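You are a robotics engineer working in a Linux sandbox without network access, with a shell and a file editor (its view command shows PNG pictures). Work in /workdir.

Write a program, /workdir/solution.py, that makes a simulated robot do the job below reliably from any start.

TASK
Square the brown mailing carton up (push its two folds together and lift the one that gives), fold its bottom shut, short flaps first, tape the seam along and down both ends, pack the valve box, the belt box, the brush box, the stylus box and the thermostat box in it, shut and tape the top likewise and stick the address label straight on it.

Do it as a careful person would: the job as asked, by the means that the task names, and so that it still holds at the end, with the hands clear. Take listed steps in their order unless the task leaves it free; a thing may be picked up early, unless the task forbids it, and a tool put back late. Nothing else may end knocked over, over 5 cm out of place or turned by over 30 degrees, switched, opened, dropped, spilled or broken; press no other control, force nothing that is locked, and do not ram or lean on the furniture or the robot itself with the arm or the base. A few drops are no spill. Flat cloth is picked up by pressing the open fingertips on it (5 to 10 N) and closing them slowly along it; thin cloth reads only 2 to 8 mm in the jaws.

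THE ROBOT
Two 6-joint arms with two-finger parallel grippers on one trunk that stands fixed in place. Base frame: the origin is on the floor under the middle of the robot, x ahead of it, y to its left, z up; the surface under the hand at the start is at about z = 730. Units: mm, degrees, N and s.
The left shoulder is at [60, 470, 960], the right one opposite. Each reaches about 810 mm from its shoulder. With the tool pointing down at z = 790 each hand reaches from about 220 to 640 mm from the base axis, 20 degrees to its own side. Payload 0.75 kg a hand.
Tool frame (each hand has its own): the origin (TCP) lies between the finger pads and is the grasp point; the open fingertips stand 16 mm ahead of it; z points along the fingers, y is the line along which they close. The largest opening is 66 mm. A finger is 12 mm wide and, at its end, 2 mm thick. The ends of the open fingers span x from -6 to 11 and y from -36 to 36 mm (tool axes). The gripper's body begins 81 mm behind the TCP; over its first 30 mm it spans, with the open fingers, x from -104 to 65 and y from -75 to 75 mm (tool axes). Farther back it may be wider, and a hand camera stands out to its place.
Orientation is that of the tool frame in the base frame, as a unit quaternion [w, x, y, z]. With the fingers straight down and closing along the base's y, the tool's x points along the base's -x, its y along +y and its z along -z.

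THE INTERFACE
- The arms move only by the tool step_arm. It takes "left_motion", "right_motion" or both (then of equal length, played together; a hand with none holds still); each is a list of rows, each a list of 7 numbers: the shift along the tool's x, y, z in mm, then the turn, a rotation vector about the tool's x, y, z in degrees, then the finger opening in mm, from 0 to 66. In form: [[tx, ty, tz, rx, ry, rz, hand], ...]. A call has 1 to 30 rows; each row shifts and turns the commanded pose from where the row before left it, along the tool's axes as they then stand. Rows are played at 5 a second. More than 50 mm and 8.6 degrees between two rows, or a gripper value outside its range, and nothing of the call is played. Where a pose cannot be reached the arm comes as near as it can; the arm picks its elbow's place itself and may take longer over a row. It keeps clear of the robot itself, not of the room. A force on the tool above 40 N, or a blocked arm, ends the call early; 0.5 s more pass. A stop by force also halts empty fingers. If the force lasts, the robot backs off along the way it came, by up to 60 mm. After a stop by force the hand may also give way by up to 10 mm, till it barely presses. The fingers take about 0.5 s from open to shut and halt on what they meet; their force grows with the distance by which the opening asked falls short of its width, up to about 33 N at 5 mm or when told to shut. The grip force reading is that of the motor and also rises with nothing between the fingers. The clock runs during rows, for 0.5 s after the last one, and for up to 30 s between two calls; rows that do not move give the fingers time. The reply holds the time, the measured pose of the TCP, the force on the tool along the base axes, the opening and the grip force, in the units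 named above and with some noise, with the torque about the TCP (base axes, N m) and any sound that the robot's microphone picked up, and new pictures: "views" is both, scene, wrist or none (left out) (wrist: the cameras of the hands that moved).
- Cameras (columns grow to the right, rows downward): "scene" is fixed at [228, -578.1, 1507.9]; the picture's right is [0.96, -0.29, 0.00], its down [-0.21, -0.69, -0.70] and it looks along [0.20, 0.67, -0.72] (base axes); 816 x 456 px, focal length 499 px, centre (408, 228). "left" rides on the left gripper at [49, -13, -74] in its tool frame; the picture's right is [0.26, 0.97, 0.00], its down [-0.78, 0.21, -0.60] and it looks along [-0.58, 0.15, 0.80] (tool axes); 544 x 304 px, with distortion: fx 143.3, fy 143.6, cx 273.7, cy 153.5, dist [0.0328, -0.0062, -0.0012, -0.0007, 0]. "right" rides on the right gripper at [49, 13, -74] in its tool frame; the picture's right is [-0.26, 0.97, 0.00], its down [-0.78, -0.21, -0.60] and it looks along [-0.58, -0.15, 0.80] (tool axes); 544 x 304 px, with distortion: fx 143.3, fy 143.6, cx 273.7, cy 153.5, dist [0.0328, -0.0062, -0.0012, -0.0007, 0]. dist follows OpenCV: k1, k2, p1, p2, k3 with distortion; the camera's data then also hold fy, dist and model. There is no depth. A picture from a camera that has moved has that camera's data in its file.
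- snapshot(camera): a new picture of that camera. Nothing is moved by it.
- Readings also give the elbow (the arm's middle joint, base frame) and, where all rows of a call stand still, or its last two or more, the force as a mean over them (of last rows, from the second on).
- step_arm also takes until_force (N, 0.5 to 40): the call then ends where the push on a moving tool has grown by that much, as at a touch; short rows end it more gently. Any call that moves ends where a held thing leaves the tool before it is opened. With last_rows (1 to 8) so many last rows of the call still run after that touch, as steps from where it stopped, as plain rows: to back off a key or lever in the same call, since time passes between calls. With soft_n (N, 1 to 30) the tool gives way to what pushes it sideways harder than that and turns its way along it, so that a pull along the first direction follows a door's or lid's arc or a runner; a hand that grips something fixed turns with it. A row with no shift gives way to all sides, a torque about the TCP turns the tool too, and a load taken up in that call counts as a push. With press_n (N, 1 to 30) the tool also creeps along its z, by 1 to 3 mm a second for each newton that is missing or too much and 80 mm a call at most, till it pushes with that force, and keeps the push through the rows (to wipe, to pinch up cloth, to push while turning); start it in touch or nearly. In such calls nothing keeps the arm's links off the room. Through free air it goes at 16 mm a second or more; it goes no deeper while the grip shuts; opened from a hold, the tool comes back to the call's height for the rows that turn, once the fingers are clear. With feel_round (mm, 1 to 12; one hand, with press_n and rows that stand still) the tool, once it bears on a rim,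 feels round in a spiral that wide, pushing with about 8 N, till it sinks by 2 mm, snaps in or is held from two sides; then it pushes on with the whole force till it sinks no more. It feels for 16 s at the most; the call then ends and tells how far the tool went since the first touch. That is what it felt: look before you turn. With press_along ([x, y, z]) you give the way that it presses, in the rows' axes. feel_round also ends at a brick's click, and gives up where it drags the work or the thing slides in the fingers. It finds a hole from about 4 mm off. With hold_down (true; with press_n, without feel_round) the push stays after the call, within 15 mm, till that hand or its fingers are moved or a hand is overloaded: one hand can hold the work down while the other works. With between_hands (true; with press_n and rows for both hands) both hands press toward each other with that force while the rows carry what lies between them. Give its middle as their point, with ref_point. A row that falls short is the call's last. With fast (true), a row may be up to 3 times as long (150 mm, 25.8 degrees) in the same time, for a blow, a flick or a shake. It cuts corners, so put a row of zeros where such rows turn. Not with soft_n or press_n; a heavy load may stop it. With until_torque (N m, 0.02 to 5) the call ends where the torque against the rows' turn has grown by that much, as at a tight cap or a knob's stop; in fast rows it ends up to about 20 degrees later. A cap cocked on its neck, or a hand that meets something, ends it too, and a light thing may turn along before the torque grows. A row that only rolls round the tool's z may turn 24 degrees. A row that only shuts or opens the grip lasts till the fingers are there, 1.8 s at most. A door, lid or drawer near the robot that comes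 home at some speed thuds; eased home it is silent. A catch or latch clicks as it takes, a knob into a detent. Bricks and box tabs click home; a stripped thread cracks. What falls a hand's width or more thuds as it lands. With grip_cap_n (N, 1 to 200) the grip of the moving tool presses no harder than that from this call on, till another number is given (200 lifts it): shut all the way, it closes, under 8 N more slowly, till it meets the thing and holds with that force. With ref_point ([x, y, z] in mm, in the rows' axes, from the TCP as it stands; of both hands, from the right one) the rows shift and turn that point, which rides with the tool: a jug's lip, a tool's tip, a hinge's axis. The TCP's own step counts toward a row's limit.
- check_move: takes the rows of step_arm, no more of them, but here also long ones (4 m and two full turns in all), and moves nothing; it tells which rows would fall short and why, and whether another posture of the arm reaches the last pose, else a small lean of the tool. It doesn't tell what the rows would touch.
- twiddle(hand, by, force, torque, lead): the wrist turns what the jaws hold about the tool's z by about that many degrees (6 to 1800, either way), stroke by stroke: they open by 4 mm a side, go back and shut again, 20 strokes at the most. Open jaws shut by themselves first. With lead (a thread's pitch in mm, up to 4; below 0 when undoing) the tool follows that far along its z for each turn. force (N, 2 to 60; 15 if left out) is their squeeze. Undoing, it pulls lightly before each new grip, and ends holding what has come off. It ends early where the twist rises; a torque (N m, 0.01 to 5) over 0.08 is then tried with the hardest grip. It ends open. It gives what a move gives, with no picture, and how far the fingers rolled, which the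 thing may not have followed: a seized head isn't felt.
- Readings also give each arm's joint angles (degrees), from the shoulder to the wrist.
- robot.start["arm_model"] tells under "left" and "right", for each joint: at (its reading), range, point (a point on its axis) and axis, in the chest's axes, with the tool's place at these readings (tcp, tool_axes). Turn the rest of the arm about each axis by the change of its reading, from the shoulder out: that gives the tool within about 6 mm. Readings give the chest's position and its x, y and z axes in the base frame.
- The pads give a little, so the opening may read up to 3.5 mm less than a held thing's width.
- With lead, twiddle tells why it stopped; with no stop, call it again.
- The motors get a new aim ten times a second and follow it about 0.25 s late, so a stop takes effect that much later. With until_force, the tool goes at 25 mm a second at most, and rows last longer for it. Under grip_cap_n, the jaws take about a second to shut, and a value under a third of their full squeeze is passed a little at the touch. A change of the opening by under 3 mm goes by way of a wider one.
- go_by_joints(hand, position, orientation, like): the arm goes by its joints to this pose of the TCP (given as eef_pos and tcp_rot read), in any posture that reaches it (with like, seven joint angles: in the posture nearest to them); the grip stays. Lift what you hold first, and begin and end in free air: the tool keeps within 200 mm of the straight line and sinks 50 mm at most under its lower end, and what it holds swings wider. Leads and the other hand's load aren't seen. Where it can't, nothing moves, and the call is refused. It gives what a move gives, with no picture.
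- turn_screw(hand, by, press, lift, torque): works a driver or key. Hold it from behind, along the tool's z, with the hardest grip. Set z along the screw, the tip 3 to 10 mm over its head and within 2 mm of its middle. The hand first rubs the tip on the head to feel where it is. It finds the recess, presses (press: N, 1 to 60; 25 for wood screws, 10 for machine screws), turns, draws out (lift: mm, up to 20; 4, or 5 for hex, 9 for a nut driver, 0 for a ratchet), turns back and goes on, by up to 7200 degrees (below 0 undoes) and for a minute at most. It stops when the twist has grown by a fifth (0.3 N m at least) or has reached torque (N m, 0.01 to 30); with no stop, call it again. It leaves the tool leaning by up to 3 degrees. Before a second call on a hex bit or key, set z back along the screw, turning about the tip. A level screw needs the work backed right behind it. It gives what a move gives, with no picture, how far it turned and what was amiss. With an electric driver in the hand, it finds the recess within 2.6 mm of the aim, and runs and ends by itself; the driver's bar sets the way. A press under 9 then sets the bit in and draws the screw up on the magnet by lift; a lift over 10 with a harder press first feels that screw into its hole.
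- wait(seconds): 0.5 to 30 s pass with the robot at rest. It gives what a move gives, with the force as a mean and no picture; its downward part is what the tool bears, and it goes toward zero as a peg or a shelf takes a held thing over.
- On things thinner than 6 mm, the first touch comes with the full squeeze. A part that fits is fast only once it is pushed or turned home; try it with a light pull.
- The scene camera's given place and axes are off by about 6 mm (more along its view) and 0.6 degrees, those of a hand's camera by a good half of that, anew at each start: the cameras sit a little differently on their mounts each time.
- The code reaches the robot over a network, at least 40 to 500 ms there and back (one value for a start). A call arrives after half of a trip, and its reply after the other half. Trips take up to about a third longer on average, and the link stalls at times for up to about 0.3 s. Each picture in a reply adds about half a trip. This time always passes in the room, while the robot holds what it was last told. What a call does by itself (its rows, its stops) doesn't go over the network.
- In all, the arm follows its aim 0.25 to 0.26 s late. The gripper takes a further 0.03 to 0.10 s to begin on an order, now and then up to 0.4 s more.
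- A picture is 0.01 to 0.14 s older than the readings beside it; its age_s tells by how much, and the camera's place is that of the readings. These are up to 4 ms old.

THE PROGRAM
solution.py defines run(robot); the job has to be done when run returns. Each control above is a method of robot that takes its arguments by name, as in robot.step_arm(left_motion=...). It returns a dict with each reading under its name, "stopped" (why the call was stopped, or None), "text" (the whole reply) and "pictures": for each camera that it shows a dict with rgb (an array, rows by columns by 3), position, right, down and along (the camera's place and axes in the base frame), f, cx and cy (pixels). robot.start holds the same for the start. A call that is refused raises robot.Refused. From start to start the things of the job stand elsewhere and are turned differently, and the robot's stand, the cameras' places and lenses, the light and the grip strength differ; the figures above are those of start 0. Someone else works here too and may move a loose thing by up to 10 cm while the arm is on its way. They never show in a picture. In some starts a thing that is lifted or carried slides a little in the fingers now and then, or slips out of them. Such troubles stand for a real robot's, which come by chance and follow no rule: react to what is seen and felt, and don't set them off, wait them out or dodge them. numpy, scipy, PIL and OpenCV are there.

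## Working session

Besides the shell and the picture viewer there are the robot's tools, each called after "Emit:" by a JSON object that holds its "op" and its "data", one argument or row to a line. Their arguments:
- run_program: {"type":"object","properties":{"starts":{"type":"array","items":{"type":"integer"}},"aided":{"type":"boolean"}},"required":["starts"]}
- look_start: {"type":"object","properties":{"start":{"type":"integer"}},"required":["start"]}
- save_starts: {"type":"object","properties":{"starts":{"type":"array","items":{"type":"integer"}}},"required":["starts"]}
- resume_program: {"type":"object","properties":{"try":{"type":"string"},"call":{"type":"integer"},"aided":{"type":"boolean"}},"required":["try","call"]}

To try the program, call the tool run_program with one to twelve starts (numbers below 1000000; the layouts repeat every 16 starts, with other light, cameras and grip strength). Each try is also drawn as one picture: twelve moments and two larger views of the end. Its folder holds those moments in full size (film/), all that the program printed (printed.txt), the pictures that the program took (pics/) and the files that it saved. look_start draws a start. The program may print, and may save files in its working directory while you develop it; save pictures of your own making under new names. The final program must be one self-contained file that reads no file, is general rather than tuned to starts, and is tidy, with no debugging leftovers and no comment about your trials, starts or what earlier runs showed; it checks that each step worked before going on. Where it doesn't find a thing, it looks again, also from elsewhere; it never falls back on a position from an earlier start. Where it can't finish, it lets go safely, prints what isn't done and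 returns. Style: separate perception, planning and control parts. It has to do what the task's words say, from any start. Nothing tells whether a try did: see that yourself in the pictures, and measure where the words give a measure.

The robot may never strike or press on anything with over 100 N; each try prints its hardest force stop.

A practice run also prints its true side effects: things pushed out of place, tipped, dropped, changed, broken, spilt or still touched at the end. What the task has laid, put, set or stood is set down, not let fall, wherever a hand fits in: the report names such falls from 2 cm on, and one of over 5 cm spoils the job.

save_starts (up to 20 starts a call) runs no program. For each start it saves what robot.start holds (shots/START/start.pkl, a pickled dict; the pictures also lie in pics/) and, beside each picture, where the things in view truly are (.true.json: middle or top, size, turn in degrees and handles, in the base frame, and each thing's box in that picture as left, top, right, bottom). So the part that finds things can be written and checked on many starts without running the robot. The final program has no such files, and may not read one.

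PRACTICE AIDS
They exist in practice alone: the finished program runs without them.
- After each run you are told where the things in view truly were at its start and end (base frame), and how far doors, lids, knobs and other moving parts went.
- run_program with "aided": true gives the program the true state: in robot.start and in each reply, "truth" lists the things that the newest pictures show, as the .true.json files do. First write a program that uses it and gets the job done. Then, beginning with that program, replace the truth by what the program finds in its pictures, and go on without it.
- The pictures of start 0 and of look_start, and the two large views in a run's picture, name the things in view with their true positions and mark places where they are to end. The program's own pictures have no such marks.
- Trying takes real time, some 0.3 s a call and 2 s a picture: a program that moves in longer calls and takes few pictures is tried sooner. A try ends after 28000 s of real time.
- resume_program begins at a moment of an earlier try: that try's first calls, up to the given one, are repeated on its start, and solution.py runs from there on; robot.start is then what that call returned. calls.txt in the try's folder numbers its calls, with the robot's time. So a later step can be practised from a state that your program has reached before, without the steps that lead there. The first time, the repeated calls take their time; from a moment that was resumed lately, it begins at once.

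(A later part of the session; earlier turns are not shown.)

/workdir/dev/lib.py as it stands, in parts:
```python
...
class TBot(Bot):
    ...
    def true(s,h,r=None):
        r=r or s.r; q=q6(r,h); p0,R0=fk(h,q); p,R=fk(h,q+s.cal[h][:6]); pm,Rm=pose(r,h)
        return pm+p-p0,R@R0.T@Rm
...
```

```bash
cd /workdir; cat dev/exp.py; cat solution.py | tail -60; cat dev/mk.sh 2>/dev/null; ls dev
```

```text
"""Development harness: loads the parts in src/ and adds logging, checkpoints and truth printing."""
import glob, pickle, copy, os, traceback
for _f in sorted(glob.glob('/workdir/src/*.py')): exec(compile(open(_f).read(),_f,'exec'))
np.set_printoptions(precision=1, suppress=True, linewidth=200)
V=vec
CAL={0:{'left':V(1.1,.3,-.8,-2.6,1.9,-.2, 0,-.2,0,-.1,-1.1,2.2),'right':V(.4,.7,-.7,-.6,.4,-1.1, 0,.4,0,.7,.6,-1.4)},
     3:{'left':V(2.2,-.2,-.2,-5.1,1.2,-1.5, .2,.2,0,-3.5,2.3,1.2),'right':V(-1,.1,-.2,2.8,1.5,-.2, .2,0,0,-.6,.2,-2.4)}}
class Tap:
    """Counts and logs the calls."""
    def __init__(s,robot,n=0): s.robot=robot; s.n=n; s.start=robot.start; s.Refused=robot.Refused; s.log=[dict(robot.start,n=n)]; s.truth={}; s.see(robot.start)
    def see(s,r):
        s.now=r.get('truth',[])
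        for t in s.now: s.truth[t['name']]=t
    def __getattr__(s,k):
        f=getattr(s.robot,k)
        def g(**kw):
            r=f(**kw); s.n+=1; s.log.append(dict(r,n=s.n,call=k,kw=kw)); s.see(r); return r
        return g
class Dev(Body):
    def __init__(s,robot,cal=None,state=None):
        Body.__init__(s,Tap(robot))
        if state:
            d=pickle.load(open(glob.glob(f'/workdir/runs/{state[0]}*/ck_{state[1]}.pkl')[0],'rb'))
            s.arms,s.robot.n,s.reply,s.mem=d['arms'],d['n'],d['reply'],d['mem']
        else:
            s.mem={}
            for h in SIDE:
                if cal is not None: s.arms[h].offset,s.arms[h].mount=CAL[cal][h][:6],CAL[cal][h][6:]
                s.anchor(h)
    def ck(s,name):
        pickle.dump(dict(arms=s.arms,n=s.robot.n,reply={k:v for k,v in s.reply.items() if k!='pictures'},mem=s.mem),open(f'ck_{name}.pkl','wb')); print('checkpoint',name,'call',s.robot.n)
    def pic(s,c,name=''):
        r=s.robot.snapshot(camera=c); cv2.imwrite(f'v{s.robot.n:03d}_{c}{name}.png',r['pictures'][c]['rgb'][...,::-1]); return r
    def show(s,*hands,tag=''):
        o=[]
        for h in hands:
            a=s.aim(h); w=s.where(h,a.at); o+=[h[0],'p',w.p,'dp',w.p-a.p,'dR',rotvec(w.R@a.R.T).round(),'F',s.force(h).round(),'w',s.width(h)]
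        print(s.robot.n,tag,*o)
    def thing(s,name):
        for k,t in s.robot.truth.items():
            if k.endswith(name): return t
    def angles(s):
        d={t['name'][21:].replace(' flap','').replace(' bottom','B').replace(' top','T').replace(' wall','W'):round(t['now'],1) for t in s.robot.now if 'now' in t}
        c=[t for t in s.robot.now if t['name'].endswith('carton')]
        print('    ',' '.join(f'{k}={d[k]:g}' for k in sorted(d,key=lambda k:k[::-1])))
def experiment(cal=None,state=None):
    def deco(f):
        def run(robot):
            b=Dev(robot,cal,state)
            try: f(b)
            except Trouble as e: print('TROUBLE',e); print(''.join(traceback.format_tb(e.__traceback__)[1:2])); b.pic('scene')
            finally: pickle.dump(b.robot.log,open('log.pkl','wb'))
        return run
    return deco
HAND=np.array([(x,y,z) for x in(-15,15) for y in(-75,0,75) for z in(-81,-111)]+[(x,y,z) for x in(-104,-60) for y in(-21,21) for z in(-92,-128)]+[(65,y,z) for y in(-25,25) for z in(-66,-111)]+[(x,y,z) for x,y in((40,0),(-40,0),(0,40),(0,-40)) for z in(-140,-200,-235)],float)
def boxdist(P,lo,hi):
    d=np.maximum(lo-P,P-hi); return np.where(d.max(1)>0,np.linalg.norm(np.maximum(d,0),axis=1),d.max(1)).min()
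class Dry(Dev):
    """Kinematics only: prints the joint angles and clearances of each move."""
    feeder=V(559,-280,0); quiet=False
    def __init__(s,state=None):
        if state: d=pickle.load(open(glob.glob(f'/workdir/runs/{state[0]}*/ck_{state[1]}.pkl')[0],'rb')); s.arms,s.mem,s.reply=d['arms'],d['mem'],d['reply']
        else:
            s.arms={h:Arm(h) for h in SIDE}; s.mem={}
            for h,a in s.arms.items(): a.q=PARK[h]; a.aim=Way(*forward(h,a.q))
        s.robot=s; s.n=0; s.t=0; s.sounds=[]
    def play(s,steps,still=0,**o):
        n=max(map(len,steps.values())); s.t+=n/5+.7; pts={}
        for h,a in s.arms.items():
            Q=[q for q,_ in steps.get(h,[(a.q,0)])]; Q+=Q[-1:]*(n-len(Q)); pts[h]=np.array([p+HAND@R.T for p,R in (forward(h,q) for q in Q)])
        gap=min(np.linalg.norm(l[:,None]-r[None],axis=2).min() for l,r in zip(pts['left'],pts['right']))
        fr=[f for f in traceback.extract_stack() if f.filename.endswith(('d_job.py','solution.py')) and f.name not in('both','enter','approach','park')][-1]
        for h,st in steps.items():
            a=s.arms[h]; Q=np.array([a.q]+[q for q,_ in st]); a.q,a.aim=st[-1]; P=pts[h].reshape(-1,3)
            c=dict(table=P[:,2].min()-730,slab=boxdist(P,V(-400,-700,0),V(170,700,833)),feeder=boxdist(P,s.feeder+V(-60,-62,0),s.feeder+V(85,62,805)),hands=gap)
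            w=[f'{k}={v:.0f}' for k,v in c.items() if v<(20 if k!='hands' else 33)]
            if Q[:,2].min()<50: w+=[f'q3={Q[:,2].min():.0f}']
            if np.abs(Q[:,4]).min()<12 and traceback.extract_stack()[-2].name!='swing': w+=['q5~0']
            if np.abs(Q[:,[3,5]]).max()>165: w+=['limit']
            if np.abs(np.diff(Q,axis=0)).max()>14: w+=[f'step={np.abs(np.diff(Q,axis=0)).max():.0f}']
            if w or not s.quiet: print(fr.name[:12],fr.lineno,h[0],len(st),a.q.round(),*w)
    def joints(s,h): return s.arms[h].q
    def wait(s,seconds): s.t+=seconds
    def pic(s,*a): pass
    def ck(s,*a): pass
    def show(s,*a,**k): pass
    def angles(s): pass
    def thing(s,n): pass
_experiment=experiment
def experiment(cal=None,state=None):
    def deco(f):
        if f.__module__=='__main__': f(Dry(state))
        return _experiment(cal,state)(f)
    return deco
def gunpose(b,C,G):
    t=b.thing('gun'); d=G.T@(V(*t['handles'][0])-V(*t['centre'])); c=G.T@(V(*t['centre'])-C)
    L=np.degrees(np.arctan2(-d[0],d[2]))-10.6; co,s=cos_sin(L)
    heard=[l for r in b.robot.log[getattr(b,'_h',0):] for l in r.get('text','').split('\n') if l.startswith('heard')]
    b._h=len(b.robot.log); print('     gun roller',V(c[0]+141*s-48*co,c[1]-1.5*d[1],c[2]-141*co-48*s),'lean',round(L,1),heard)
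Dev.gunpose=gunpose; Dry.gunpose=lambda *a:None
def true_place(b,z,guess):
    if isinstance(b,Dry): return Place(V(*guess[:2],z),guess[2])
    b.pic('scene'); t=b.thing('carton'); c=V(*t['centre']); c+=heading(t['yaw']+90)*(81.5 if c[2]>830 else -81.5); print('   carton',c[:2],t['yaw'],end=''); b.angles()
    return Place(V(*c[:2],z),t['yaw'])
def job(b):
    j=Job(b,None); j.__dict__.update(b.mem)
    def mark(name): print('--',name); b.pic('scene',name); b.angles(); b.show('left','right')
    j.mark=mark; return j
def save(j,name):
    j.body.mem={k:v for k,v in j.__dict__.items() if k not in('body','eyes','mark')}; j.body.ck(name)
at=lambda p,z:Place(V(p[0],p[1],z),p[2])
Dry.quiet=True
import sys; sys.path.insert(0,'/workdir/dev')
from exp import *
P=(359.3,60.1,-78)
@experiment(cal=0,state=('054','lifted'))
def run(b):
    j=job(b); r=at(P,834.5); spot=Place(r.point(0,-41,0),r.yaw)
    def look(t):
        b.pic('right',t); b.pic('scene',t); b.show('right',tag=t); x=b.thing('label'); x and print('    ',spot.local(V(*x['centre'])),wrap(x['yaw']-r.yaw,90),x['tilt'],x['foot_top_z'])
    j.mark=look
    b.move(right=b.aim('right').moved(25*Z))
    j.lay_label(spot); j.park(); look('f'); save(j,'laid')
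__pycache__
cal_005_start0.pkl
cal_005_start3.pkl
dry.py
edgefit.py
exp.py
gunlog.py
lg.py
lib.py
s_gun.py
s_tape.py
t_box.py
t_cal.py
t_cal2.py
t_geo.py
t_gunik.py
t_id.py
t_press.py
t_r.py
t_stiff.py
t_table.py
tails.py
x_tape1.py
```

```bash
cd /workdir; cat dev/edgefit.py dev/t_cal2.py; sed -n 1,60p dev/lib.py
```

```text
from lib import *
from scipy.ndimage import map_coordinates
def truth_of(log):
    T={}
    for r in log:
        for t in r.get('truth',[]): T.setdefault(t['name'],t)
    return T
def rect(c,size,yaw,z):
    s=np.array(size[:2])/2
    P=np.array([[1,1],[-1,1],[-1,-1],[1,-1]])*s@rz(yaw)[:2,:2].T+c[:2]
    return np.c_[P,np.full(4,z)]
def green(rgb):
    f=cv2.GaussianBlur(rgb.astype(np.float32),(0,0),0.7)
    return (f[...,1]-f[...,0])/(f.sum(2)+30)
def samples(poly,step=8,closed=True):
    P=[];N=[]
    for i in range(len(poly) if closed else len(poly)-1):
        a,b=poly[i],poly[(i+1)%len(poly)]; n=int(np.linalg.norm(b-a)/step)
        t=(np.arange(n)+.5)/n; P.append(a+(b-a)*t[:,None]); d=unit(b-a); N.append(np.tile([d[1],-d[0],0],(n,1)))
    return np.vstack(P),np.vstack(N)   # outward normals of a ccw polygon
def at(img,uv): return map_coordinates(img,[uv[...,1],uv[...,0]],order=1,mode='nearest')
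def valid_mask(c):
    if 'dist' not in c: return np.ones(c['rgb'].shape[:2],bool)
    f=cv2.GaussianBlur(c['rgb'].astype(np.float32),(0,0),1)
    sat=(f.max(2)-f.min(2))/(f.max(2)+10)
    bad=((f.max(2)<45)|((sat<0.16)&(f.max(2)<130))).astype(np.uint8)
    bad=cv2.morphologyEx(bad,cv2.MORPH_OPEN,np.ones((5,5),np.uint8))
    return cv2.dilate(bad,np.ones((5,5),np.uint8))==0
def match(c,G,ok,R,p,P,N,w):
    uv=proj(c,P,R,p); T=np.cross(N,[0,0,1.]); t=proj(c,P+T,R,p)-uv; t/=np.linalg.norm(t,axis=1,keepdims=True)
    n=np.c_[t[:,1],-t[:,0]]; n*=np.sign(((proj(c,P+N,R,p)-uv)*n).sum(1))[:,None]
    X=(P-p)@R; H,W=G.shape
    vis=(X[:,2]>0.4*np.linalg.norm(X,axis=1))&(uv[:,0]>3)&(uv[:,0]<W-4)&(uv[:,1]>3)&(uv[:,1]<H-4)
    s=np.arange(-w-2,w+2.1,.5); L=uv[:,None]+n[:,None]*s[None,:,None]
    g=at(G,L); o=at(ok.astype(np.float32),L)>.9
    d=(g[:,4:]-g[:,:-4])*(o[:,4:]&o[:,:-4]); ss=s[2:-2]
    k=d[:,1:-1].argmax(1)+1; i=np.arange(len(k)); a,b,e=d[i,k-1],d[i,k],d[i,k+1]
    off=ss[k]+.25*np.clip((a-e)/(a-2*b+e-1e-9),-2,2)
    good=vis&(b>0.05)&(a>0)&(e>0)
    return good,uv+n*off[:,None],n
def fitcam(c,P,N,coarse=True):
    G=green(c['rgb']); ok=valid_mask(c); R0=camR(c); p0=np.array(c['position'],float); H,W=G.shape
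    x=np.zeros(6)
    if coarse:
        S=cv2.GaussianBlur(np.clip(G/0.04,-1,1)*ok,(0,0),2); best=-1e9
        Pa,Pb=P[::2]+N[::2]*8,P[::2]-N[::2]*8
        for a in np.arange(-8,8.1,2):
          for b in np.arange(-8,8.1,2):
            for e in np.arange(-8,8.1,2):
                R=R0@rot([a,b,e]); ua,ub=proj(c,Pa,R),proj(c,Pb,R); X=(Pa-p0)@R
                v=(X[:,2]>0.4*np.linalg.norm(X,axis=1))&(ua[:,0]>0)&(ua[:,0]<W)&(ua[:,1]>0)&(ua[:,1]<H)
                sc=(at(S,ua[v])-at(S,ub[v])).sum()
                if sc>best: best=sc; x[:3]=rv(R@R0.T)
    for w in (12,8,5,3,2,2):
        good,m,n=match(c,G,ok,rot(x[:3])@R0,p0+x[3:],P,N,w)
        f=lambda x:np.r_[((proj(c,P[good],rot(x[:3])@R0,p0+x[3:])-m[good])*n[good]).sum(1),x[:3]/10,x[3:]/30]
        s=least_squares(f,x,loss='cauchy',f_scale=w/3); x=s.x
    sd=np.sqrt(np.diag(np.linalg.inv(s.jac.T@s.jac)))
    return x,sd,(P[good],m[good],n[good]),np.sqrt(np.mean(s.fun[:-6]**2))
def model(T):
    c=T['brown mailing carton']; yaw=c['yaw']
    w=T['brown mailing carton back wall']; d=np.array(w['pivot'])-T['brown mailing carton left wall']['pivot']; yaw=np.degrees(np.arctan2(d[1],d[0]))
    cc=np.array(c['centre'])+rz(yaw)@V(80,0,0)
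    b=T['order board']
    return [rect(cc,(380,261),yaw,738),rect(np.array(b['centre']),b['size'],b['yaw'],737)]
from t_cal import *
def torques(h,q):
    c=chain(h,q); s,e,w,p=c['pts'][0],c['pts'][2],c['pts'][3],c['p']
    M=[((s+e)/2,0.8,1),((e+w)/2,0.6,2),(w+(p-w)*0.45,0.9,5)]
    return np.array([sum(np.dot(np.cross((m-c['pts'][j])/1000,[0,0,-9.81*k]),c['axes'][j]) for m,k,last in M if last>=j) for j in range(6)])
def campose(h,r,th):
    q=q6(r,h); tq=r['tq']
    p0,R0=fk(h,q); p,R=fk(h,q+th[:6]+np.r_[0,th[12:16],0]*tq+np.r_[0,th[16:20],0]*np.tanh(tq/0.1))
    c=r['pictures'][h]; Rm=R0.T@camR(c); pm=R0.T@(c['position']-p0)
    return R@rot(th[6:9])@Rm, p+R@(pm+th[9:12]), p-p0, R@R0.T
for run,tab in (('005_start0',(213,567)),('005_start3',(213,517))):
    out=pickle.load(open(f'cal_{run}.pkl','rb')); T=truth_of([o[1] for o in out])
    for hh in SIDE:
      D=[o for o in out if o[0]==hh and abs(o[1][hh+'_force'][1])<12]
      for o in D: o[1]['tq']=torques(hh,q6(o[1],hh)); o[1]['G']=green(o[1]['pictures'][hh]['rgb']); o[1]['ok']=valid_mask(o[1]['pictures'][hh]); o[1]['E']=edges(T,o[1]['pictures'][hh]['position'],tab)
      for name,pr in (('offsets',np.r_[[4]*6,[.35]*3,[3]*3,[1e-4]*8,[2]*10]),('+sag',np.r_[[4]*6,[.35]*3,[3]*3,[1]*8,[2]*10])):
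        def adj(P,I,th):
            P=P.copy(); e=th[20:]
            for k,cn in ((0,'brown mailing carton'),(1,'order board')):
                c=V(*T[cn]['centre']); P[I==k]=(P[I==k]-c)@rz(e[3*k+2]*.2).T+c+[e[3*k]*.3,e[3*k+1]*.3,0]
            P[I==2,0]+=e[6]*3+(P[I==2,1])*e[8]*.005; P[I==3,1]+=e[7]*3+(P[I==3,0]-400)*e[9]*.005
            return P
        th=np.zeros(30)
        M=[(o[4][0],o[4][1],o[4][2],np.full(len(o[4][0]),9)) for o in D]
        for w in (0,5,3,2,2):
            if w:
                M=[]
                for o in D:
                    r=o[1]; P,N,I=r['E']; R,p,_,_=campose(hh,r,th); good,m,n=match(r['pictures'][hh],r['G'],r['ok'],R,p,adj(P,I,th),N,w); M.append((P[good],m[good],n[good],I[good]))
            def f(th):
                res=[]
                for o,(P,m,n,I) in zip(D,M):
                    R,p,_,_=campose(hh,o[1],th); res.append(((proj(o[1]['pictures'][hh],adj(P,I,th),R,p)-m)*n).sum(1))
                e=np.concatenate(res); s=max(w,3)/4 if w else 2
                return np.r_[np.sign(e)*s*np.sqrt(np.log1p((e/s)**2))/3,th/pr]
            s=least_squares(f,th,max_nfev=8); th=s.x
        print(run,hh,name,'n',len(s.fun),'rms %.2f'%(3*np.sqrt(np.mean(s.fun[:-30]**2))),'off',th[:6],'mount',th[6:12],'sag',(th[12:16]*100).round()/100*10,'bl',th[16:20],'tab',th[26:]*[3,3,1,1])
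      rows=[]
      for o,(P,m,n,I) in zip(D,M):
        R,p,dp,dR=campose(hh,o[1],th); c=o[1]['pictures'][hh]; P=adj(P,I,th); tcp=pose(o[1],hh)[0]
        g=least_squares(lambda x:np.r_[((proj(c,P,rot(x[:3])@R,tcp+rot(x[:3])@(p-tcp)+x[3:])-m)*n).sum(1)/2,x[:3]/1,x[3:]/5],np.zeros(6),loss='cauchy',f_scale=.5)
        rows.append(np.r_[g.x,dp])
      rows=np.array(rows); print('   resid sd',rows[:,:6].std(0).round(2).tolist(),'dtcp mean',rows[:,6:].mean(0),'sd',rows[:,6:].std(0))
import numpy as np, cv2, pickle, time, json, os
from scipy.spatial.transform import Rotation as Rot
from scipy.optimize import least_squares
np.set_printoptions(precision=1, suppress=True, linewidth=200)
def rx(a): return Rot.from_euler('x', a, degrees=True).as_matrix()
def ry(a): return Rot.from_euler('y', a, degrees=True).as_matrix()
def rz(a): return Rot.from_euler('z', a, degrees=True).as_matrix()
def rv(R): return Rot.from_matrix(R).as_rotvec(degrees=True)
def rot(v): return Rot.from_rotvec(v, degrees=True).as_matrix()
def V(*a): return np.array(a, float)
def unit(v): v=np.asarray(v,float); return v/np.linalg.norm(v)
SIDE={'left':1,'right':-1}
LO=V(-175,-104,2,-175,-105,-175); HI=V(175,70,178,175,126,175)
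def q6(r,h):
    q=np.array(r[h+'_joint angles'],float)[[0,1,3,4,5,6]]
    return q*(V(-1,1,1,-1,1,-1) if h=='left' else 1)
def q7(q,h):
    q=q*(V(-1,1,1,-1,1,-1) if h=='left' else 1)
    return [q[0],q[1],0.,q[2],q[3],q[4],q[5]]
def chain(h,q):
    s=V(60,470*SIDE[h],960); R1=rz(q[0]); R2=R1@ry(q[1]); e=s+R2@V(60,0,300)
    R3=R2@ry(q[2]); w=e+R3@V(0,0,300); R4=R3@rz(q[3]); R5=R4@ry(q[4]); R6=R5@rz(q[5])
    return dict(pts=[s,s,e,w,w,w],axes=[V(0,0,1),R1[:,1],R1[:,1],R3[:,2],R4[:,1],R5[:,2]],p=w+200*R6[:,2],R=R6)
def fk(h,q):
    c=chain(h,q); return c['p'],c['R']
def ik_all(h,p,R):
    w=p-200*R[:,2]-V(60,470*SIDE[h],960); L1=np.hypot(60,300); d=np.linalg.norm(w)
    if d>L1+299.5 or d<60: return []
    q1=np.degrees(np.arctan2(w[1],w[0])); a=np.degrees(np.arctan2(np.hypot(w[0],w[1]),w[2]))
    b=np.degrees(np.arccos((L1*L1+d*d-9e4)/(2*L1*d))); c=np.degrees(np.arccos((L1*L1+9e4-d*d)/(600*L1)))
    q2=a-b-11.31; q3=180-c+11.31
    M=(rz(q1)@ry(q2+q3)).T@R; out=[]
    for s in (1,-1):
        q5=s*np.degrees(np.arccos(np.clip(M[2,2],-1,1)))
        q4=np.degrees(np.arctan2(s*M[1,2],s*M[0,2])); q6_=np.degrees(np.arctan2(s*M[2,1],-s*M[2,0]))
        q=V(q1,q2,q3,q4,q5,q6_)
        if (q>=LO).all() and (q<=HI).all(): out.append(q)
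    return out
def ik(h,p,R,near=None):
    s=ik_all(h,np.asarray(p,float),R)
    if not s: return None
    return min(s,key=lambda q:np.abs(q-(near if near is not None else V(0,0,90,0,60,0)))[3:].sum())
def pose(r,h):
    q=r[h+'_tcp_rot']
    return np.array(r[h+'_eef_pos'],float), Rot.from_quat([q[1],q[2],q[3],q[0]]).as_matrix()
def quat(R):
    q=Rot.from_matrix(R).as_quat(); return [q[3],q[0],q[1],q[2]]
DOWN=np.diag([-1.,1,-1])
def down(yaw=0,tilt=0,roll=0): return rz(yaw)@ry(-tilt)@DOWN@rz(roll)
def frame(z,x=None,y=None):
    z=unit(z)
    if x is not None:
        x=unit(x-z*np.dot(x,z)); return np.c_[x,np.cross(z,x),z]
    y=unit(y-z*np.dot(y,z)); return np.c_[np.cross(y,z),y,z]
def camR(c): return np.array([c['right'],c['down'],c['along']],float).T
def proj(c,P,R=None,p=None):
    R=camR(c) if R is None else R; p=np.array(c['position'],float) if p is None else p
    X=(np.atleast_2d(P)-p)@R
    x=X[:,:2]/X[:,2:]
    if 'dist' in c:
```

```bash
cd /workdir; cat runs/019_start0/solution.py; echo ------; cat runs/022_start0/solution.py; echo -----; cat runs/005_start0/solution.py; cat last.sh mont.py crop.py
```

```text
import sys; sys.path.insert(0,'/workdir/dev')
from exp import *
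@experiment(cal=0)
def run(b):
    O=V(394,5,730); yaw=-94; U=heading(yaw); EDGE=V(-6,0,16)
    def L(u,z,tau,f=NO_FORCE): return Way(O+U*u+Z*z,pointing(yaw,tau),60,f,EDGE)
    def R(u,z,tau,f=NO_FORCE): return Way(O+U*u+Z*z,pointing(yaw+180,tau),60,f,EDGE)
    def tips():
        o=[]
        for h in SIDE:
            t=b.where(h,EDGE).p-O; o+=[V(t@U,t@cross(Z,U),t[2]),b.force(h).round()]
        c=b.thing('carton'); print(b.robot.n,*o,'wall',b.thing('left wall')['now'],c['centre'],c['tilt'])
    tl,tr=75,65
    b.move(left=L(-118,150,tl),right=R(290,150,tr))
    b.move(left=L(-118,20,tl),right=R(290,20,tr)); b.settle('left','right'); tips()
    b.move(left=L(-112,3,tl,f=-5*Z),right=R(290,7.5,tr),speed=5); tips()
    b.move(right=R(268,7.5,tr),speed=5); tips()
    for f,z in ((5,7.5),(8,7.5),(8,16),(8,22),(10,22),(12,22),(14,22),(16,22),(18,22)):
        b.move(left=L(-112,3,tl,f=-5*Z+U*f*.4),right=R(266,z,tr,f=-f*U),speed=5); tips()
        if b.thing('left wall')['now']>4: break
    else: return
    b.ck('open')
    for phi in (12,25,40,60,80,95,110):
        c,s=cos_sin(phi); tau=np.interp(phi,[0,20,70],[tr,tr,45]); f=np.interp(phi,[8,25,60],[8,4,1])
        b.move(right=R(102+162*c,4+162*s,tau,f=-f*U),speed=8,turn=4); tips()
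        if phi in (60,95,110): b.pic('scene')
    b.move(right=b.aim('right').moved(U*130),speed=10); tips(); b.pic('scene'); b.angles()
    b.robot.wait(seconds=5); b.angles(); b.ck('squared')
------
import sys; sys.path.insert(0,'/workdir/dev')
from exp import *
@experiment(cal=0,state=('019','open'))
def run(b):
    O=V(394,5,730); yaw=-94; U=heading(yaw); EDGE=V(-6,0,16)
    def L(u,tau,f=NO_FORCE): return Way(O+U*u+Z*12*cos_sin(tau)[0],pointing(yaw,tau),60,f,EDGE)
    def R(u,z,tau,f=NO_FORCE): return Way(O+U*u+Z*z,pointing(yaw+180,tau),60,f,EDGE)
    def tips():
        t=b.where('right',EDGE).p-O
        c=b.thing('carton'); print(b.robot.n,V(t@U,t@cross(Z,U),t[2]),b.force('right').round(),'wall',b.thing('left wall')['now'],c['centre'],c['yaw'],c['tilt'])
    def A(phi,f,dr=0):
        c,s=cos_sin(phi); return R(98+(162+dr)*c,4+(160+dr)*s,np.interp(phi,[0,20,70,100,140],[65,65,55,55,75]),f)
    ph=(12,25,40,60,80,92); fs=(10,7,4,2,1,1)
    b.move(left=[L(-114,np.interp(p,[25,90],[75,45]),-4*Z+f*.4*U) for p,f in zip(ph,fs)],right=[A(p,-f*U) for p,f in zip(ph,fs)],speed=8,turn=4); tips()
    b.move(right=A(96,-4*Z-U)); tips()
    b.move(left=[b.aim('left').moved(-U*40+Z*15),b.aim('left').moved(-U*130+Z*170)]); tips(); b.pic('scene'); b.ck('held')
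    for p in (110,125,140,150): b.move(right=A(p,-4*Z),speed=8); tips()
    b.pic('scene'); b.ck('bent')
    for p in (135,120,105,90,75,60): b.move(right=A(p,NO_FORCE,3),speed=8); tips()
    b.move(right=b.aim('right').moved(U*60+Z*50),speed=10); tips(); b.pic('scene'); b.angles(); b.ck('squared')
-----
import sys; sys.path.insert(0,'/workdir/dev')
from lib import *
def run(robot):
    b=Bot(robot)
    rng=np.random.default_rng(1)
    for h in SIDE:
        p,R=fk(h,q6(b.r,h)); print(h,p-pose(b.r,h)[0],rv(R@pose(b.r,h)[1].T))
    for k in range(16):
        T={}
        for h in SIDE:
            near=q6(b.r,h)
            while True:
                tgt=V(400,330,740) if h=='left' else V(400,-120,740)
                p=V(rng.uniform(280,480),rng.uniform(180,420) if h=='left' else rng.uniform(-330,-80),rng.uniform(890,1000))
                z=unit(unit(tgt-p)+rng.normal(size=3)*0.2)
                R=frame(z,x=rz(rng.uniform(-110,110))@V(-1,0,0))
                R=R@ry(12)
                q=ik(h,p,R,near)
                if q is not None and 25<q[4]<115 and abs(q[3])<100 and abs(q[5])<150 and q[2]>35 and (p-200*R[:,2])[0]<520 and SIDE[h]*(p-200*R[:,2])[1]>130: break
            b.jgo(h,p,R,near)
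        t=time.time()
        b.snap('left'); b.snap('right')
        if k<3: print(time.time()-t); b.show('left'); b.show('right')
    b.snap('scene')
    print(b.r['text'], list(b.r))
    b.save()
#!/bin/bash
# last.sh cols scale [glob]: montage of the newest run's own pictures
rm -f /workdir/viz/m.png; d=$(ls -d /workdir/runs/* | tail -1); python3 /workdir/mont.py $1 $2 $d/${3:-v*.png} 2>/dev/null; echo $d
import sys, cv2, numpy as np
def montage(files, out, cols=2, scale=1.0):
    ims=[cv2.imread(f) for f in files]
    ims=[cv2.resize(i,None,fx=scale,fy=scale,interpolation=cv2.INTER_CUBIC if scale>1 else cv2.INTER_AREA) for i in ims]
    h=max(i.shape[0] for i in ims); w=max(i.shape[1] for i in ims)
    rows=-(-len(ims)//cols)
    M=np.zeros((rows*h,cols*w,3),np.uint8)
    for k,i in enumerate(ims):
        M[k//cols*h:k//cols*h+i.shape[0],k%cols*w:k%cols*w+i.shape[1]]=i
        cv2.putText(M,files[k].split('/')[-1][:-4],(k%cols*w+4,k//cols*h+14),0,0.45,(0,255,255),1)
    cv2.imwrite(out,M)
if __name__=='__main__':
    montage(sys.argv[3:],'/workdir/viz/m.png',int(sys.argv[1]),float(sys.argv[2]))
import sys,glob,cv2,numpy as np,os
# crop.py x0 y0 x1 y1 scale cols [glob] [run]
x0,y0,x1,y1=map(int,sys.argv[1:5]); s=float(sys.argv[5]); cols=int(sys.argv[6]); pat=sys.argv[7] if len(sys.argv)>7 else 'v*scene.png'
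d='/workdir/runs/'+sys.argv[8] if len(sys.argv)>8 else sorted(glob.glob('/workdir/runs/*'))[-1]
if os.path.exists('/workdir/viz/m.png'): os.remove('/workdir/viz/m.png')
F=sorted(glob.glob(d+'/'+pat)); ims=[]
for f in F:
    i=cv2.resize(cv2.imread(f)[y0:y1,x0:x1],None,fx=s,fy=s,interpolation=cv2.INTER_CUBIC); cv2.putText(i,os.path.basename(f)[:-4],(2,12),0,.4,(0,255,255),1); ims.append(i)
while len(ims)%cols: ims.append(ims[0]*0)
cv2.imwrite('/workdir/viz/m.png',np.vstack([np.hstack(ims[i:i+cols]) for i in range(0,len(ims),cols)])); print(d)
```

```bash
cd /workdir; sed -n 60,110p dev/lib.py; cat dev/t_cal.py; python3 - <<'E'
import json,pickle
d=json.load(open([f for f in __import__('glob').glob('shots/0/pics/*scene*.true.json')][0]))
for t in (d if isinstance(d,list) else d.get('things',d)): print(t)
s=pickle.load(open('shots/0/start.pkl','rb'))
print(s.keys()); print({k:(v if k!='rgb' else v.shape) for k,v in s['pictures']['left'].items()}); print({k:(v if k!='rgb' else v.shape) for k,v in s['pictures']['scene'].items()})
E
python3 mont.py 3 0.75 $(for i in 0 1 2 3 4 5 6 7 8; do ls shots/$i/pics/*scene.png; done)
```

```text
    if 'dist' in c:
        k1,k2,p1,p2,k3=c['dist']; r2=np.minimum((x**2).sum(1),6.5); f=1+k1*r2+k2*r2**2
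        x=np.c_[x[:,0]*f+2*p1*x[:,0]*x[:,1]+p2*(r2+2*x[:,0]**2), x[:,1]*f+p1*(r2+2*x[:,1]**2)+2*p2*x[:,0]*x[:,1]]
    return x*[c['f'],c.get('fy',c['f'])]+[c['cx'],c['cy']]
def rays(c,uv,R=None):
    uv=np.atleast_2d(np.asarray(uv,float))
    K=np.array([[c['f'],0,c['cx']],[0,c.get('fy',c['f']),c['cy']],[0,0,1]])
    x=cv2.undistortPointsIter(uv.reshape(-1,1,2),K,np.array(c.get('dist',[0,0,0,0,0]),float),None,None,(3,30,1e-6)).reshape(-1,2)
    d=np.c_[x,np.ones(len(x))]@(camR(c) if R is None else R).T
    return d/np.linalg.norm(d,axis=1,keepdims=True)
def onplane(c,uv,z,R=None,p=None):
    p=np.array(c['position'],float) if p is None else p
    d=rays(c,uv,R); return p+d*((z-p[2])/d[:,2])[:,None]

class Bot:
    """Development wrapper: tracks the commanded poses and logs every reply."""
    def __init__(s,robot,cmd=None):
        s.robot=robot; s.r=robot.start; s.log=[s.r]
        s.cmd={h:pose(s.r,h) for h in SIDE}; s.g={h:66. for h in SIDE}
        if cmd: s.cmd.update(cmd)
    def note(s,r):
        s.r=r; r['cmd']={h:s.cmd[h] for h in SIDE}; s.log.append(r); return r
    def save(s):
        pickle.dump(s.log,open('log.pkl','wb'))
    def path(s,left=None,right=None,step=30.,rstep=8.,still=0,**kw):
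        """left/right: lists of (p,R,g) way points of equal length"""
        W={h:w for h,w in (('left',left),('right',right)) if w}
        n=len(next(iter(W.values()))); rows={h:[] for h in W}; poses={h:[] for h in W}
        cur={h:s.cmd[h] for h in W}
        for i in range(n):
            k=1
            for h in W:
                p,R,g=W[h][i]; p=cur[h][0] if p is None else np.asarray(p,float); R=cur[h][1] if R is None else R
                W[h][i]=(p,R,g)
                k=max(k,int(np.ceil(np.linalg.norm(p-cur[h][0])/step-1e-6)),int(np.ceil(np.linalg.norm(rv(cur[h][1].T@R))/rstep-1e-6)))
            for h in W:
                p,R,g=W[h][i]; p0,R0=cur[h]; v=rv(R0.T@R)
                if g is not None: s.g[h]=float(g)
                for j in range(k):
                    rows[h].append([float(x) for x in list((R0@rot(v*j/k)).T@(p-p0)/k)+list(v/k)+[s.g[h]]])
                    poses[h].append((p0+(p-p0)*(j+1)/k,R0@rot(v*(j+1)/k)))
                cur[h]=(p,R)
        for h in W:
            rows[h]+=[[0,0,0,0,0,0,s.g[h]]]*still; poses[h]+=[cur[h]]*still
        N=len(next(iter(rows.values()))); views=kw.pop('views',None)
        for a in range(0,N,30):
            k=dict(kw)
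            if views and a+30>=N: k['views']=views
            r=s.robot.step_arm(**{h+'_motion':rows[h][a:a+30] for h in W},**k)
            for h in W: s.cmd[h]=poses[h][min(N,a+30)-1]
            if r['stopped']:
from edgefit import *
import sys
def slab_edges(c,yaw,segs,cam,step=6):
    P=[];N=[]
    for (a,b,z0,z1) in segs:
        p,n=samples(np.array([list(a)+[0],list(b)+[0]],float),step,False)
        p=p@rz(yaw).T+[c[0],c[1],0]; n=n@rz(yaw).T
        p[:,2]=np.where(((cam-p)*n).sum(1)>0,z0,z1); P.append(p); N.append(n)
    return np.vstack(P),np.vstack(N)
CART=[((-105,-131.5),(45,-131.5),730,733.5),((115,-131.5),(265,-131.5),737,742.5),((270,-45),(270,45),735,742.5),((268,-128),(268,-55),735,742.5),((268,55),(268,128),735,742.5),((265,131.5),(115,131.5),737,742.5),((45,131.5),(-105,131.5),730,733.5),((-110,45),(-110,-45),730,737),((-108,128),(-108,55),730,735),((-108,-55),(-108,-128),730,735)]
BOARD=[((-100,-150),(100,-150),730,739),((100,-150),(100,150),730,739),((100,150),(-100,150),730,739),((-100,150),(-100,-150),730,739)]
def edges(T,cam,tab):
    c=T['brown mailing carton']; d=np.array(T['brown mailing carton back wall']['pivot'])-T['brown mailing carton left bottom flap']['pivot']
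    yaw=np.degrees(np.arctan2(d[1],d[0])-np.arctan2(47,300))
    b=T['order board']; x0,yl=tab
    E=[slab_edges(c['centre'],yaw,CART,cam),slab_edges(b['centre'],b['yaw'],BOARD,cam),
       slab_edges((0,0),0,[((x0,yl-1100),(x0,yl),730,730)],cam,10),slab_edges((0,0),0,[((x0,yl),(x0+600,yl),730,730)],cam,10)]
    return np.vstack([e[0] for e in E]),np.vstack([e[1] for e in E]),np.concatenate([np.full(len(e[0]),i) for i,e in enumerate(E)])
if __name__=='__main__':
  for run,tab in (('005_start0',(213,567)),('005_start3',(213,517))):
    L=pickle.load(open(f'../runs/{run}/log.pkl','rb')); T=truth_of(L); out=[]; ims=[]
    for r in L:
        for h,c in r.get('pictures',{}).items():
            if h=='scene': continue
            P,N,I=edges(T,np.array(c['position']),tab)
            x,sd,m,rms=fitcam(c,P,N)
            out.append((h,r,x,sd,m,rms))
            im=c['rgb'][...,::-1].copy()
            for u in proj(c,m[0],rot(x[:3])@camR(c),c['position']+x[3:]): cv2.circle(im,tuple(int(round(v)) for v in u),1,(0,0,255),-1)
            ims.append(im)
    pickle.dump(out,open(f'cal_{run}.pkl','wb'))
    for hh in SIDE:
      for h,r,x,sd,m,rms in out:
        if h!=hh or rms>1.0 or sd[3:].max()>2.5: continue
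        p,R=pose(r,h); c=r['pictures'][h]; dp=x[3:]+(rot(x[:3])-np.eye(3))@(p-c['position'])
        print(h[0],q6(r,h).round().astype(int),'rot',x[:3],'tool',R.T@x[:3],'dtcp',dp,'%.2f'%rms,len(m[0]))
    cv2.imwrite(f'../viz/{run}.png',np.vstack([np.hstack(ims[i*3:i*3+3]) for i in range(3)]))
{'name': 'brown mailing carton', 'centre': [394.0, 5.0, 732.0], 'size': [220.0, 101.0, 4.0], 'yaw': -94.0, 'tilt': 0, 'foot_top_z': [730.0, 733.0]}
{'name': 'valve box', 'centre': [498.0, 416.0, 758.0], 'size': [104.0, 38.0, 38.0], 'yaw': -32.0, 'tilt': 0, 'foot_top_z': [739.0, 777.0], 'box': [377, 130, 419, 156]}
{'name': 'brown mailing carton inside', 'top': [350.0, 8.0, 813.0], 'size': [208.0, 148.0], 'yaw': -94.0}
{'name': 'belt box', 'centre': [445.0, 312.0, 751.0], 'size': [84.0, 55.0, 24.0], 'yaw': -32.0, 'tilt': 0, 'foot_top_z': [739.0, 763.0], 'box': [368, 164, 408, 188]}
{'name': 'brush box', 'centre': [391.0, 477.0, 753.0], 'size': [66.0, 42.0, 28.0], 'yaw': -32.0, 'tilt': 0, 'foot_top_z': [739.0, 767.0], 'box': [348, 129, 366, 149]}
{'name': 'stylus box', 'centre': [358.0, 361.0, 750.0], 'size': [50.0, 36.0, 22.0], 'yaw': -32.0, 'tilt': 0, 'foot_top_z': [739.0, 761.0]}
{'name': 'thermostat box', 'centre': [294.0, 418.0, 755.0], 'size': [46.0, 46.0, 32.0], 'yaw': -32.0, 'tilt': 0, 'foot_top_z': [739.0, 771.0]}
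{'name': 'address label', 'centre': [545.0, -254.0, 805.0], 'size': [76.0, 114.0, 0.0], 'yaw': -104.0, 'tilt': 0, 'foot_top_z': [804.0, 806.0], 'box': [502, 331, 584, 377]}
{'name': 'brown mailing carton left bottom flap', 'centre': [309.0, 41.0, 738.0], 'handles': [[275.0, 17.0, 739.0]], 'moves': 'turns', 'axis': [-0.07, -1.0, 0.03], 'pivot': [349.0, 38.0, 738.0], 'now': 0.0, 'shut_open': [90.0, 0.0], 'box': [334, 245, 386, 311]}
{'name': 'brown mailing carton front bottom flap', 'centre': [303.0, 11.0, 732.0], 'handles': [[273.0, 49.0, 732.0]], 'moves': 'turns', 'axis': [0.07, 1.0, 0.0], 'pivot': [344.0, 8.0, 732.0], 'now': 0.0, 'shut_open': [90.0, 0.0], 'box': [332, 253, 384, 313]}
{'name': 'brown mailing carton left wall', 'centre': [396.0, 35.0, 738.0], 'moves': 'turns', 'axis': [-1.0, 0.07, 0.0], 'pivot': [391.0, -45.0, 739.0], 'now': 2.0, 'shut_open': [90.0, 0.0], 'box': [371, 236, 435, 303]}
{'name': 'brown mailing carton back bottom flap', 'centre': [292.0, -149.0, 741.0], 'handles': [[258.0, -182.0, 741.0]], 'moves': 'turns', 'axis': [-0.07, -1.0, 0.0], 'pivot': [333.0, -151.0, 741.0], 'now': 0.0, 'shut_open': [90.0, 0.0], 'box': [342, 305, 411, 425]}
{'name': 'brown mailing carton back wall', 'centre': [383.0, -155.0, 741.0], 'moves': 'turns', 'axis': [-1.0, 0.07, 0.0], 'pivot': [376.0, -265.0, 739.0], 'now': 178.0, 'shut_open': [90.0, 0.0], 'box': [384, 293, 473, 415]}
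{'name': 'brown mailing carton right bottom flap', 'centre': [294.0, -179.0, 735.0], 'handles': [[264.0, -151.0, 734.0]], 'moves': 'turns', 'axis': [0.07, 1.0, -0.03], 'pivot': [335.0, -182.0, 735.0], 'now': -0.0, 'shut_open': [90.0, 0.0], 'box': [364, 413, 411, 425]}
{'name': 'brown mailing carton left top flap', 'centre': [483.0, 29.0, 738.0], 'handles': [[516.0, 27.0, 738.0]], 'moves': 'turns', 'axis': [0.07, 1.0, -0.03], 'pivot': [443.0, 32.0, 738.0], 'now': 0.0, 'shut_open': [90.0, 0.0], 'box': [415, 231, 474, 293]}
{'name': 'order board', 'centre': [397.0, 401.0, 734.0], 'size': [200.0, 300.0, 9.0], 'yaw': -122.0, 'tilt': 0, 'foot_top_z': [730.0, 739.0], 'box': [333, 136, 428, 198]}
dict_keys(['stopped', 'text', 'clock', 'left_eef_pos', 'left_tcp_rot', 'left_force', 'left_moment', 'left_grip_width', 'left_gripper_force', 'left_joint angles', 'left_elbow', 'right_eef_pos', 'right_tcp_rot', 'right_force', 'right_moment', 'right_grip_width', 'right_gripper_force', 'right_joint angles', 'right_elbow', 'chest position', 'chest axes', 'pictures', 'arm_model'])
{'position': array([ 409.9,  345.3, 1079.6]), 'right': array([-0.2554,  0.9668,  0.0094]), 'down': array([0.7876, 0.2024, 0.582 ]), 'along': array([ 0.5608,  0.156 , -0.8132]), 'f': 143.3, 'cx': 273.7, 'cy': 153.5, 'fy': 143.6, 'dist': array([ 0.0328, -0.0062, -0.0012, -0.0007,  0.    ]), 'model': 'radial', 'age_s': 0.044, 'rgb': (304, 544, 3)}
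{'position': array([ 228. , -578.1, 1507.9]), 'right': array([ 0.9559, -0.2937,  0.    ]), 'down': array([-0.2109, -0.6863, -0.6961]), 'along': array([ 0.2045,  0.6654, -0.7179]), 'f': 498.7, 'cx': 408.0, 'cy': 228.0, 'age_s': 0.084, 'rgb': (456, 816, 3)}
```

View /workdir/viz/m.png

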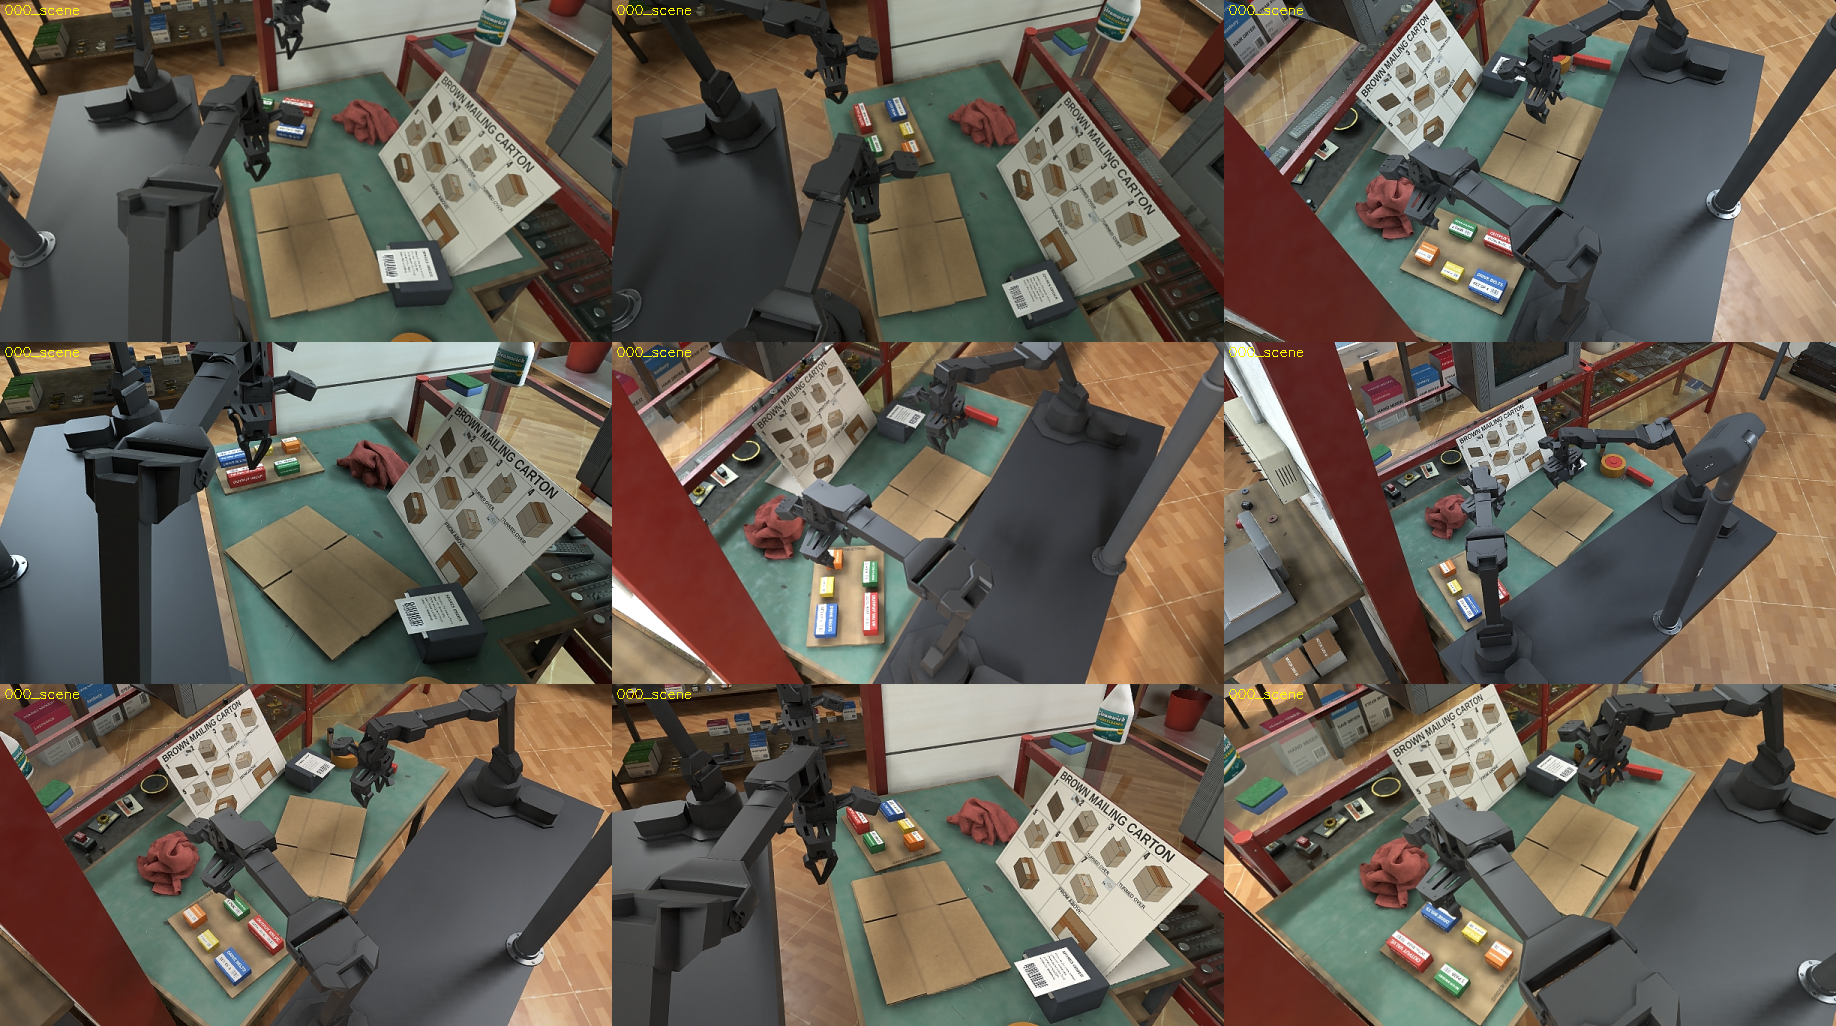

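```bash
cd /workdir; python3 mont.py 4 0.85 $(for i in 0 1 2 3 4 5 6 7 8 9 10 11 12 13 14 15; do ls shots/$i/pics/*left.png; done); python3 - <<'E'
import json,glob,pickle,numpy as np
for i in range(16):
    T={}
    for f in glob.glob(f'shots/{i}/pics/*.true.json'):
        d=json.load(open(f))
        for t in (d if isinstance(d,list) else d.get('things',d)): T[t['name']]=t
    s=pickle.load(open(f'shots/{i}/start.pkl','rb'))
    g=lambda n:(T[n]['centre'],T[n]['yaw']) if n in T else None
    print(i,g('brown mailing carton'),g('order board'),g('address label'),[g(n) for n in T if 'gun' in n],s['chest position'],np.round(s['left_eef_pos']),np.round(s['right_eef_pos']))
E
```

```text
0 ([394.0, 5.0, 732.0], -94.0) ([397.0, 401.0, 734.0], -122.0) ([545.0, -254.0, 805.0], -104.0) [] [-0.1, 0.0, 960.2] [ 457.  358. 1005.] [286.   4. 936.]
1 ([476.0, 92.0, 732.0], -97.0) ([487.0, 382.0, 734.0], 1.0) ([659.0, -230.0, 805.0], -90.0) [] [-0.1, 0.1, 960.0] [ 353.  329. 1011.] [351.  -0. 976.]
2 ([327.0, -16.0, 732.0], -93.0) ([373.0, 346.0, 734.0], 88.0) ([509.0, -280.0, 805.0], -90.0) [] [0.1, 0.2, 959.9] [ 388.  364. 1014.] [287.  -2. 983.]
3 ([374.0, -16.0, 732.0], -67.0) ([391.0, 358.0, 734.0], 95.0) ([550.0, -310.0, 805.0], -97.0) [] [0.1, -0.0, 960.1] [ 341.  241. 1017.] [ 284.  -45. 1043.]
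4 ([361.0, 41.0, 732.0], -97.0) ([389.0, 362.0, 734.0], 31.0) ([559.0, -280.0, 805.0], -90.0) [] [-0.1, 0.0, 960.2] [ 348.  402. 1027.] [ 288.   -9. 1036.]
5 ([367.0, -19.0, 732.0], -81.0) ([368.0, 357.0, 734.0], 82.0) ([559.0, -330.0, 805.0], -90.0) [] [0.2, -0.1, 959.9] [ 370.  262. 1026.] [ 346.  -61. 1014.]
6 ([406.0, 33.0, 732.0], -68.0) ([443.0, 356.0, 734.0], 78.0) ([609.0, -280.0, 805.0], -90.0) [] [-0.1, -0.0, 960.0] [ 358.  361. 1048.] [ 282.  -55. 1024.]
7 None ([506.0, 390.0, 734.0], 8.0) ([659.0, -230.0, 805.0], -90.0) [] [0.2, -0.0, 960.0] [ 307.  354. 1029.] [287.   0. 981.]
8 ([406.0, 18.0, 732.0], -87.0) ([459.0, 353.0, 734.0], -88.0) ([597.0, -277.0, 805.0], -92.0) [] [-0.0, 0.0, 960.0] [ 389.  337. 1008.] [ 347.  -55. 1003.]
9 ([390.0, 55.0, 732.0], -90.0) ([377.0, 388.0, 734.0], -3.0) ([559.0, -280.0, 805.0], -90.0) [] [0.1, -0.0, 960.1] [ 405.  356. 1031.] [ 286.  -31. 1060.]
10 ([490.0, 105.0, 732.0], -90.0) ([501.0, 415.0, 734.0], 80.0) ([659.0, -230.0, 805.0], -90.0) [] [-0.1, -0.0, 960.0] [ 330.  329. 1066.] [286. -23. 936.]
11 None ([376.0, 369.0, 734.0], -74.0) ([550.0, -327.0, 805.0], -91.0) [] [-0.1, -0.0, 960.0] [325. 320. 996.] [ 349.  -39. 1010.]
12 ([310.0, 18.0, 732.0], -94.0) None ([492.0, -262.0, 805.0], -95.0) [] [-0.1, -0.0, 960.0] [ 348.  338. 1062.] [351.   0. 974.]
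13 ([477.0, 55.0, 732.0], -99.0) ([501.0, 361.0, 734.0], 81.0) ([639.0, -279.0, 805.0], -88.0) [] [0.1, 0.1, 960.1] [ 407.  387. 1015.] [ 351.  -21. 1027.]
14 ([412.0, 54.0, 732.0], -71.0) ([408.0, 336.0, 734.0], -93.0) ([543.0, -273.0, 805.0], -85.0) [] [-0.1, -0.1, 960.0] [ 451.  329. 1010.] [350. -26. 961.]
15 ([316.0, 78.0, 732.0], -95.0) None ([509.0, -280.0, 805.0], -90.0) [] [0.1, 0.1, 960.0] [ 340.  467. 1021.] [283.  38. 936.]
```

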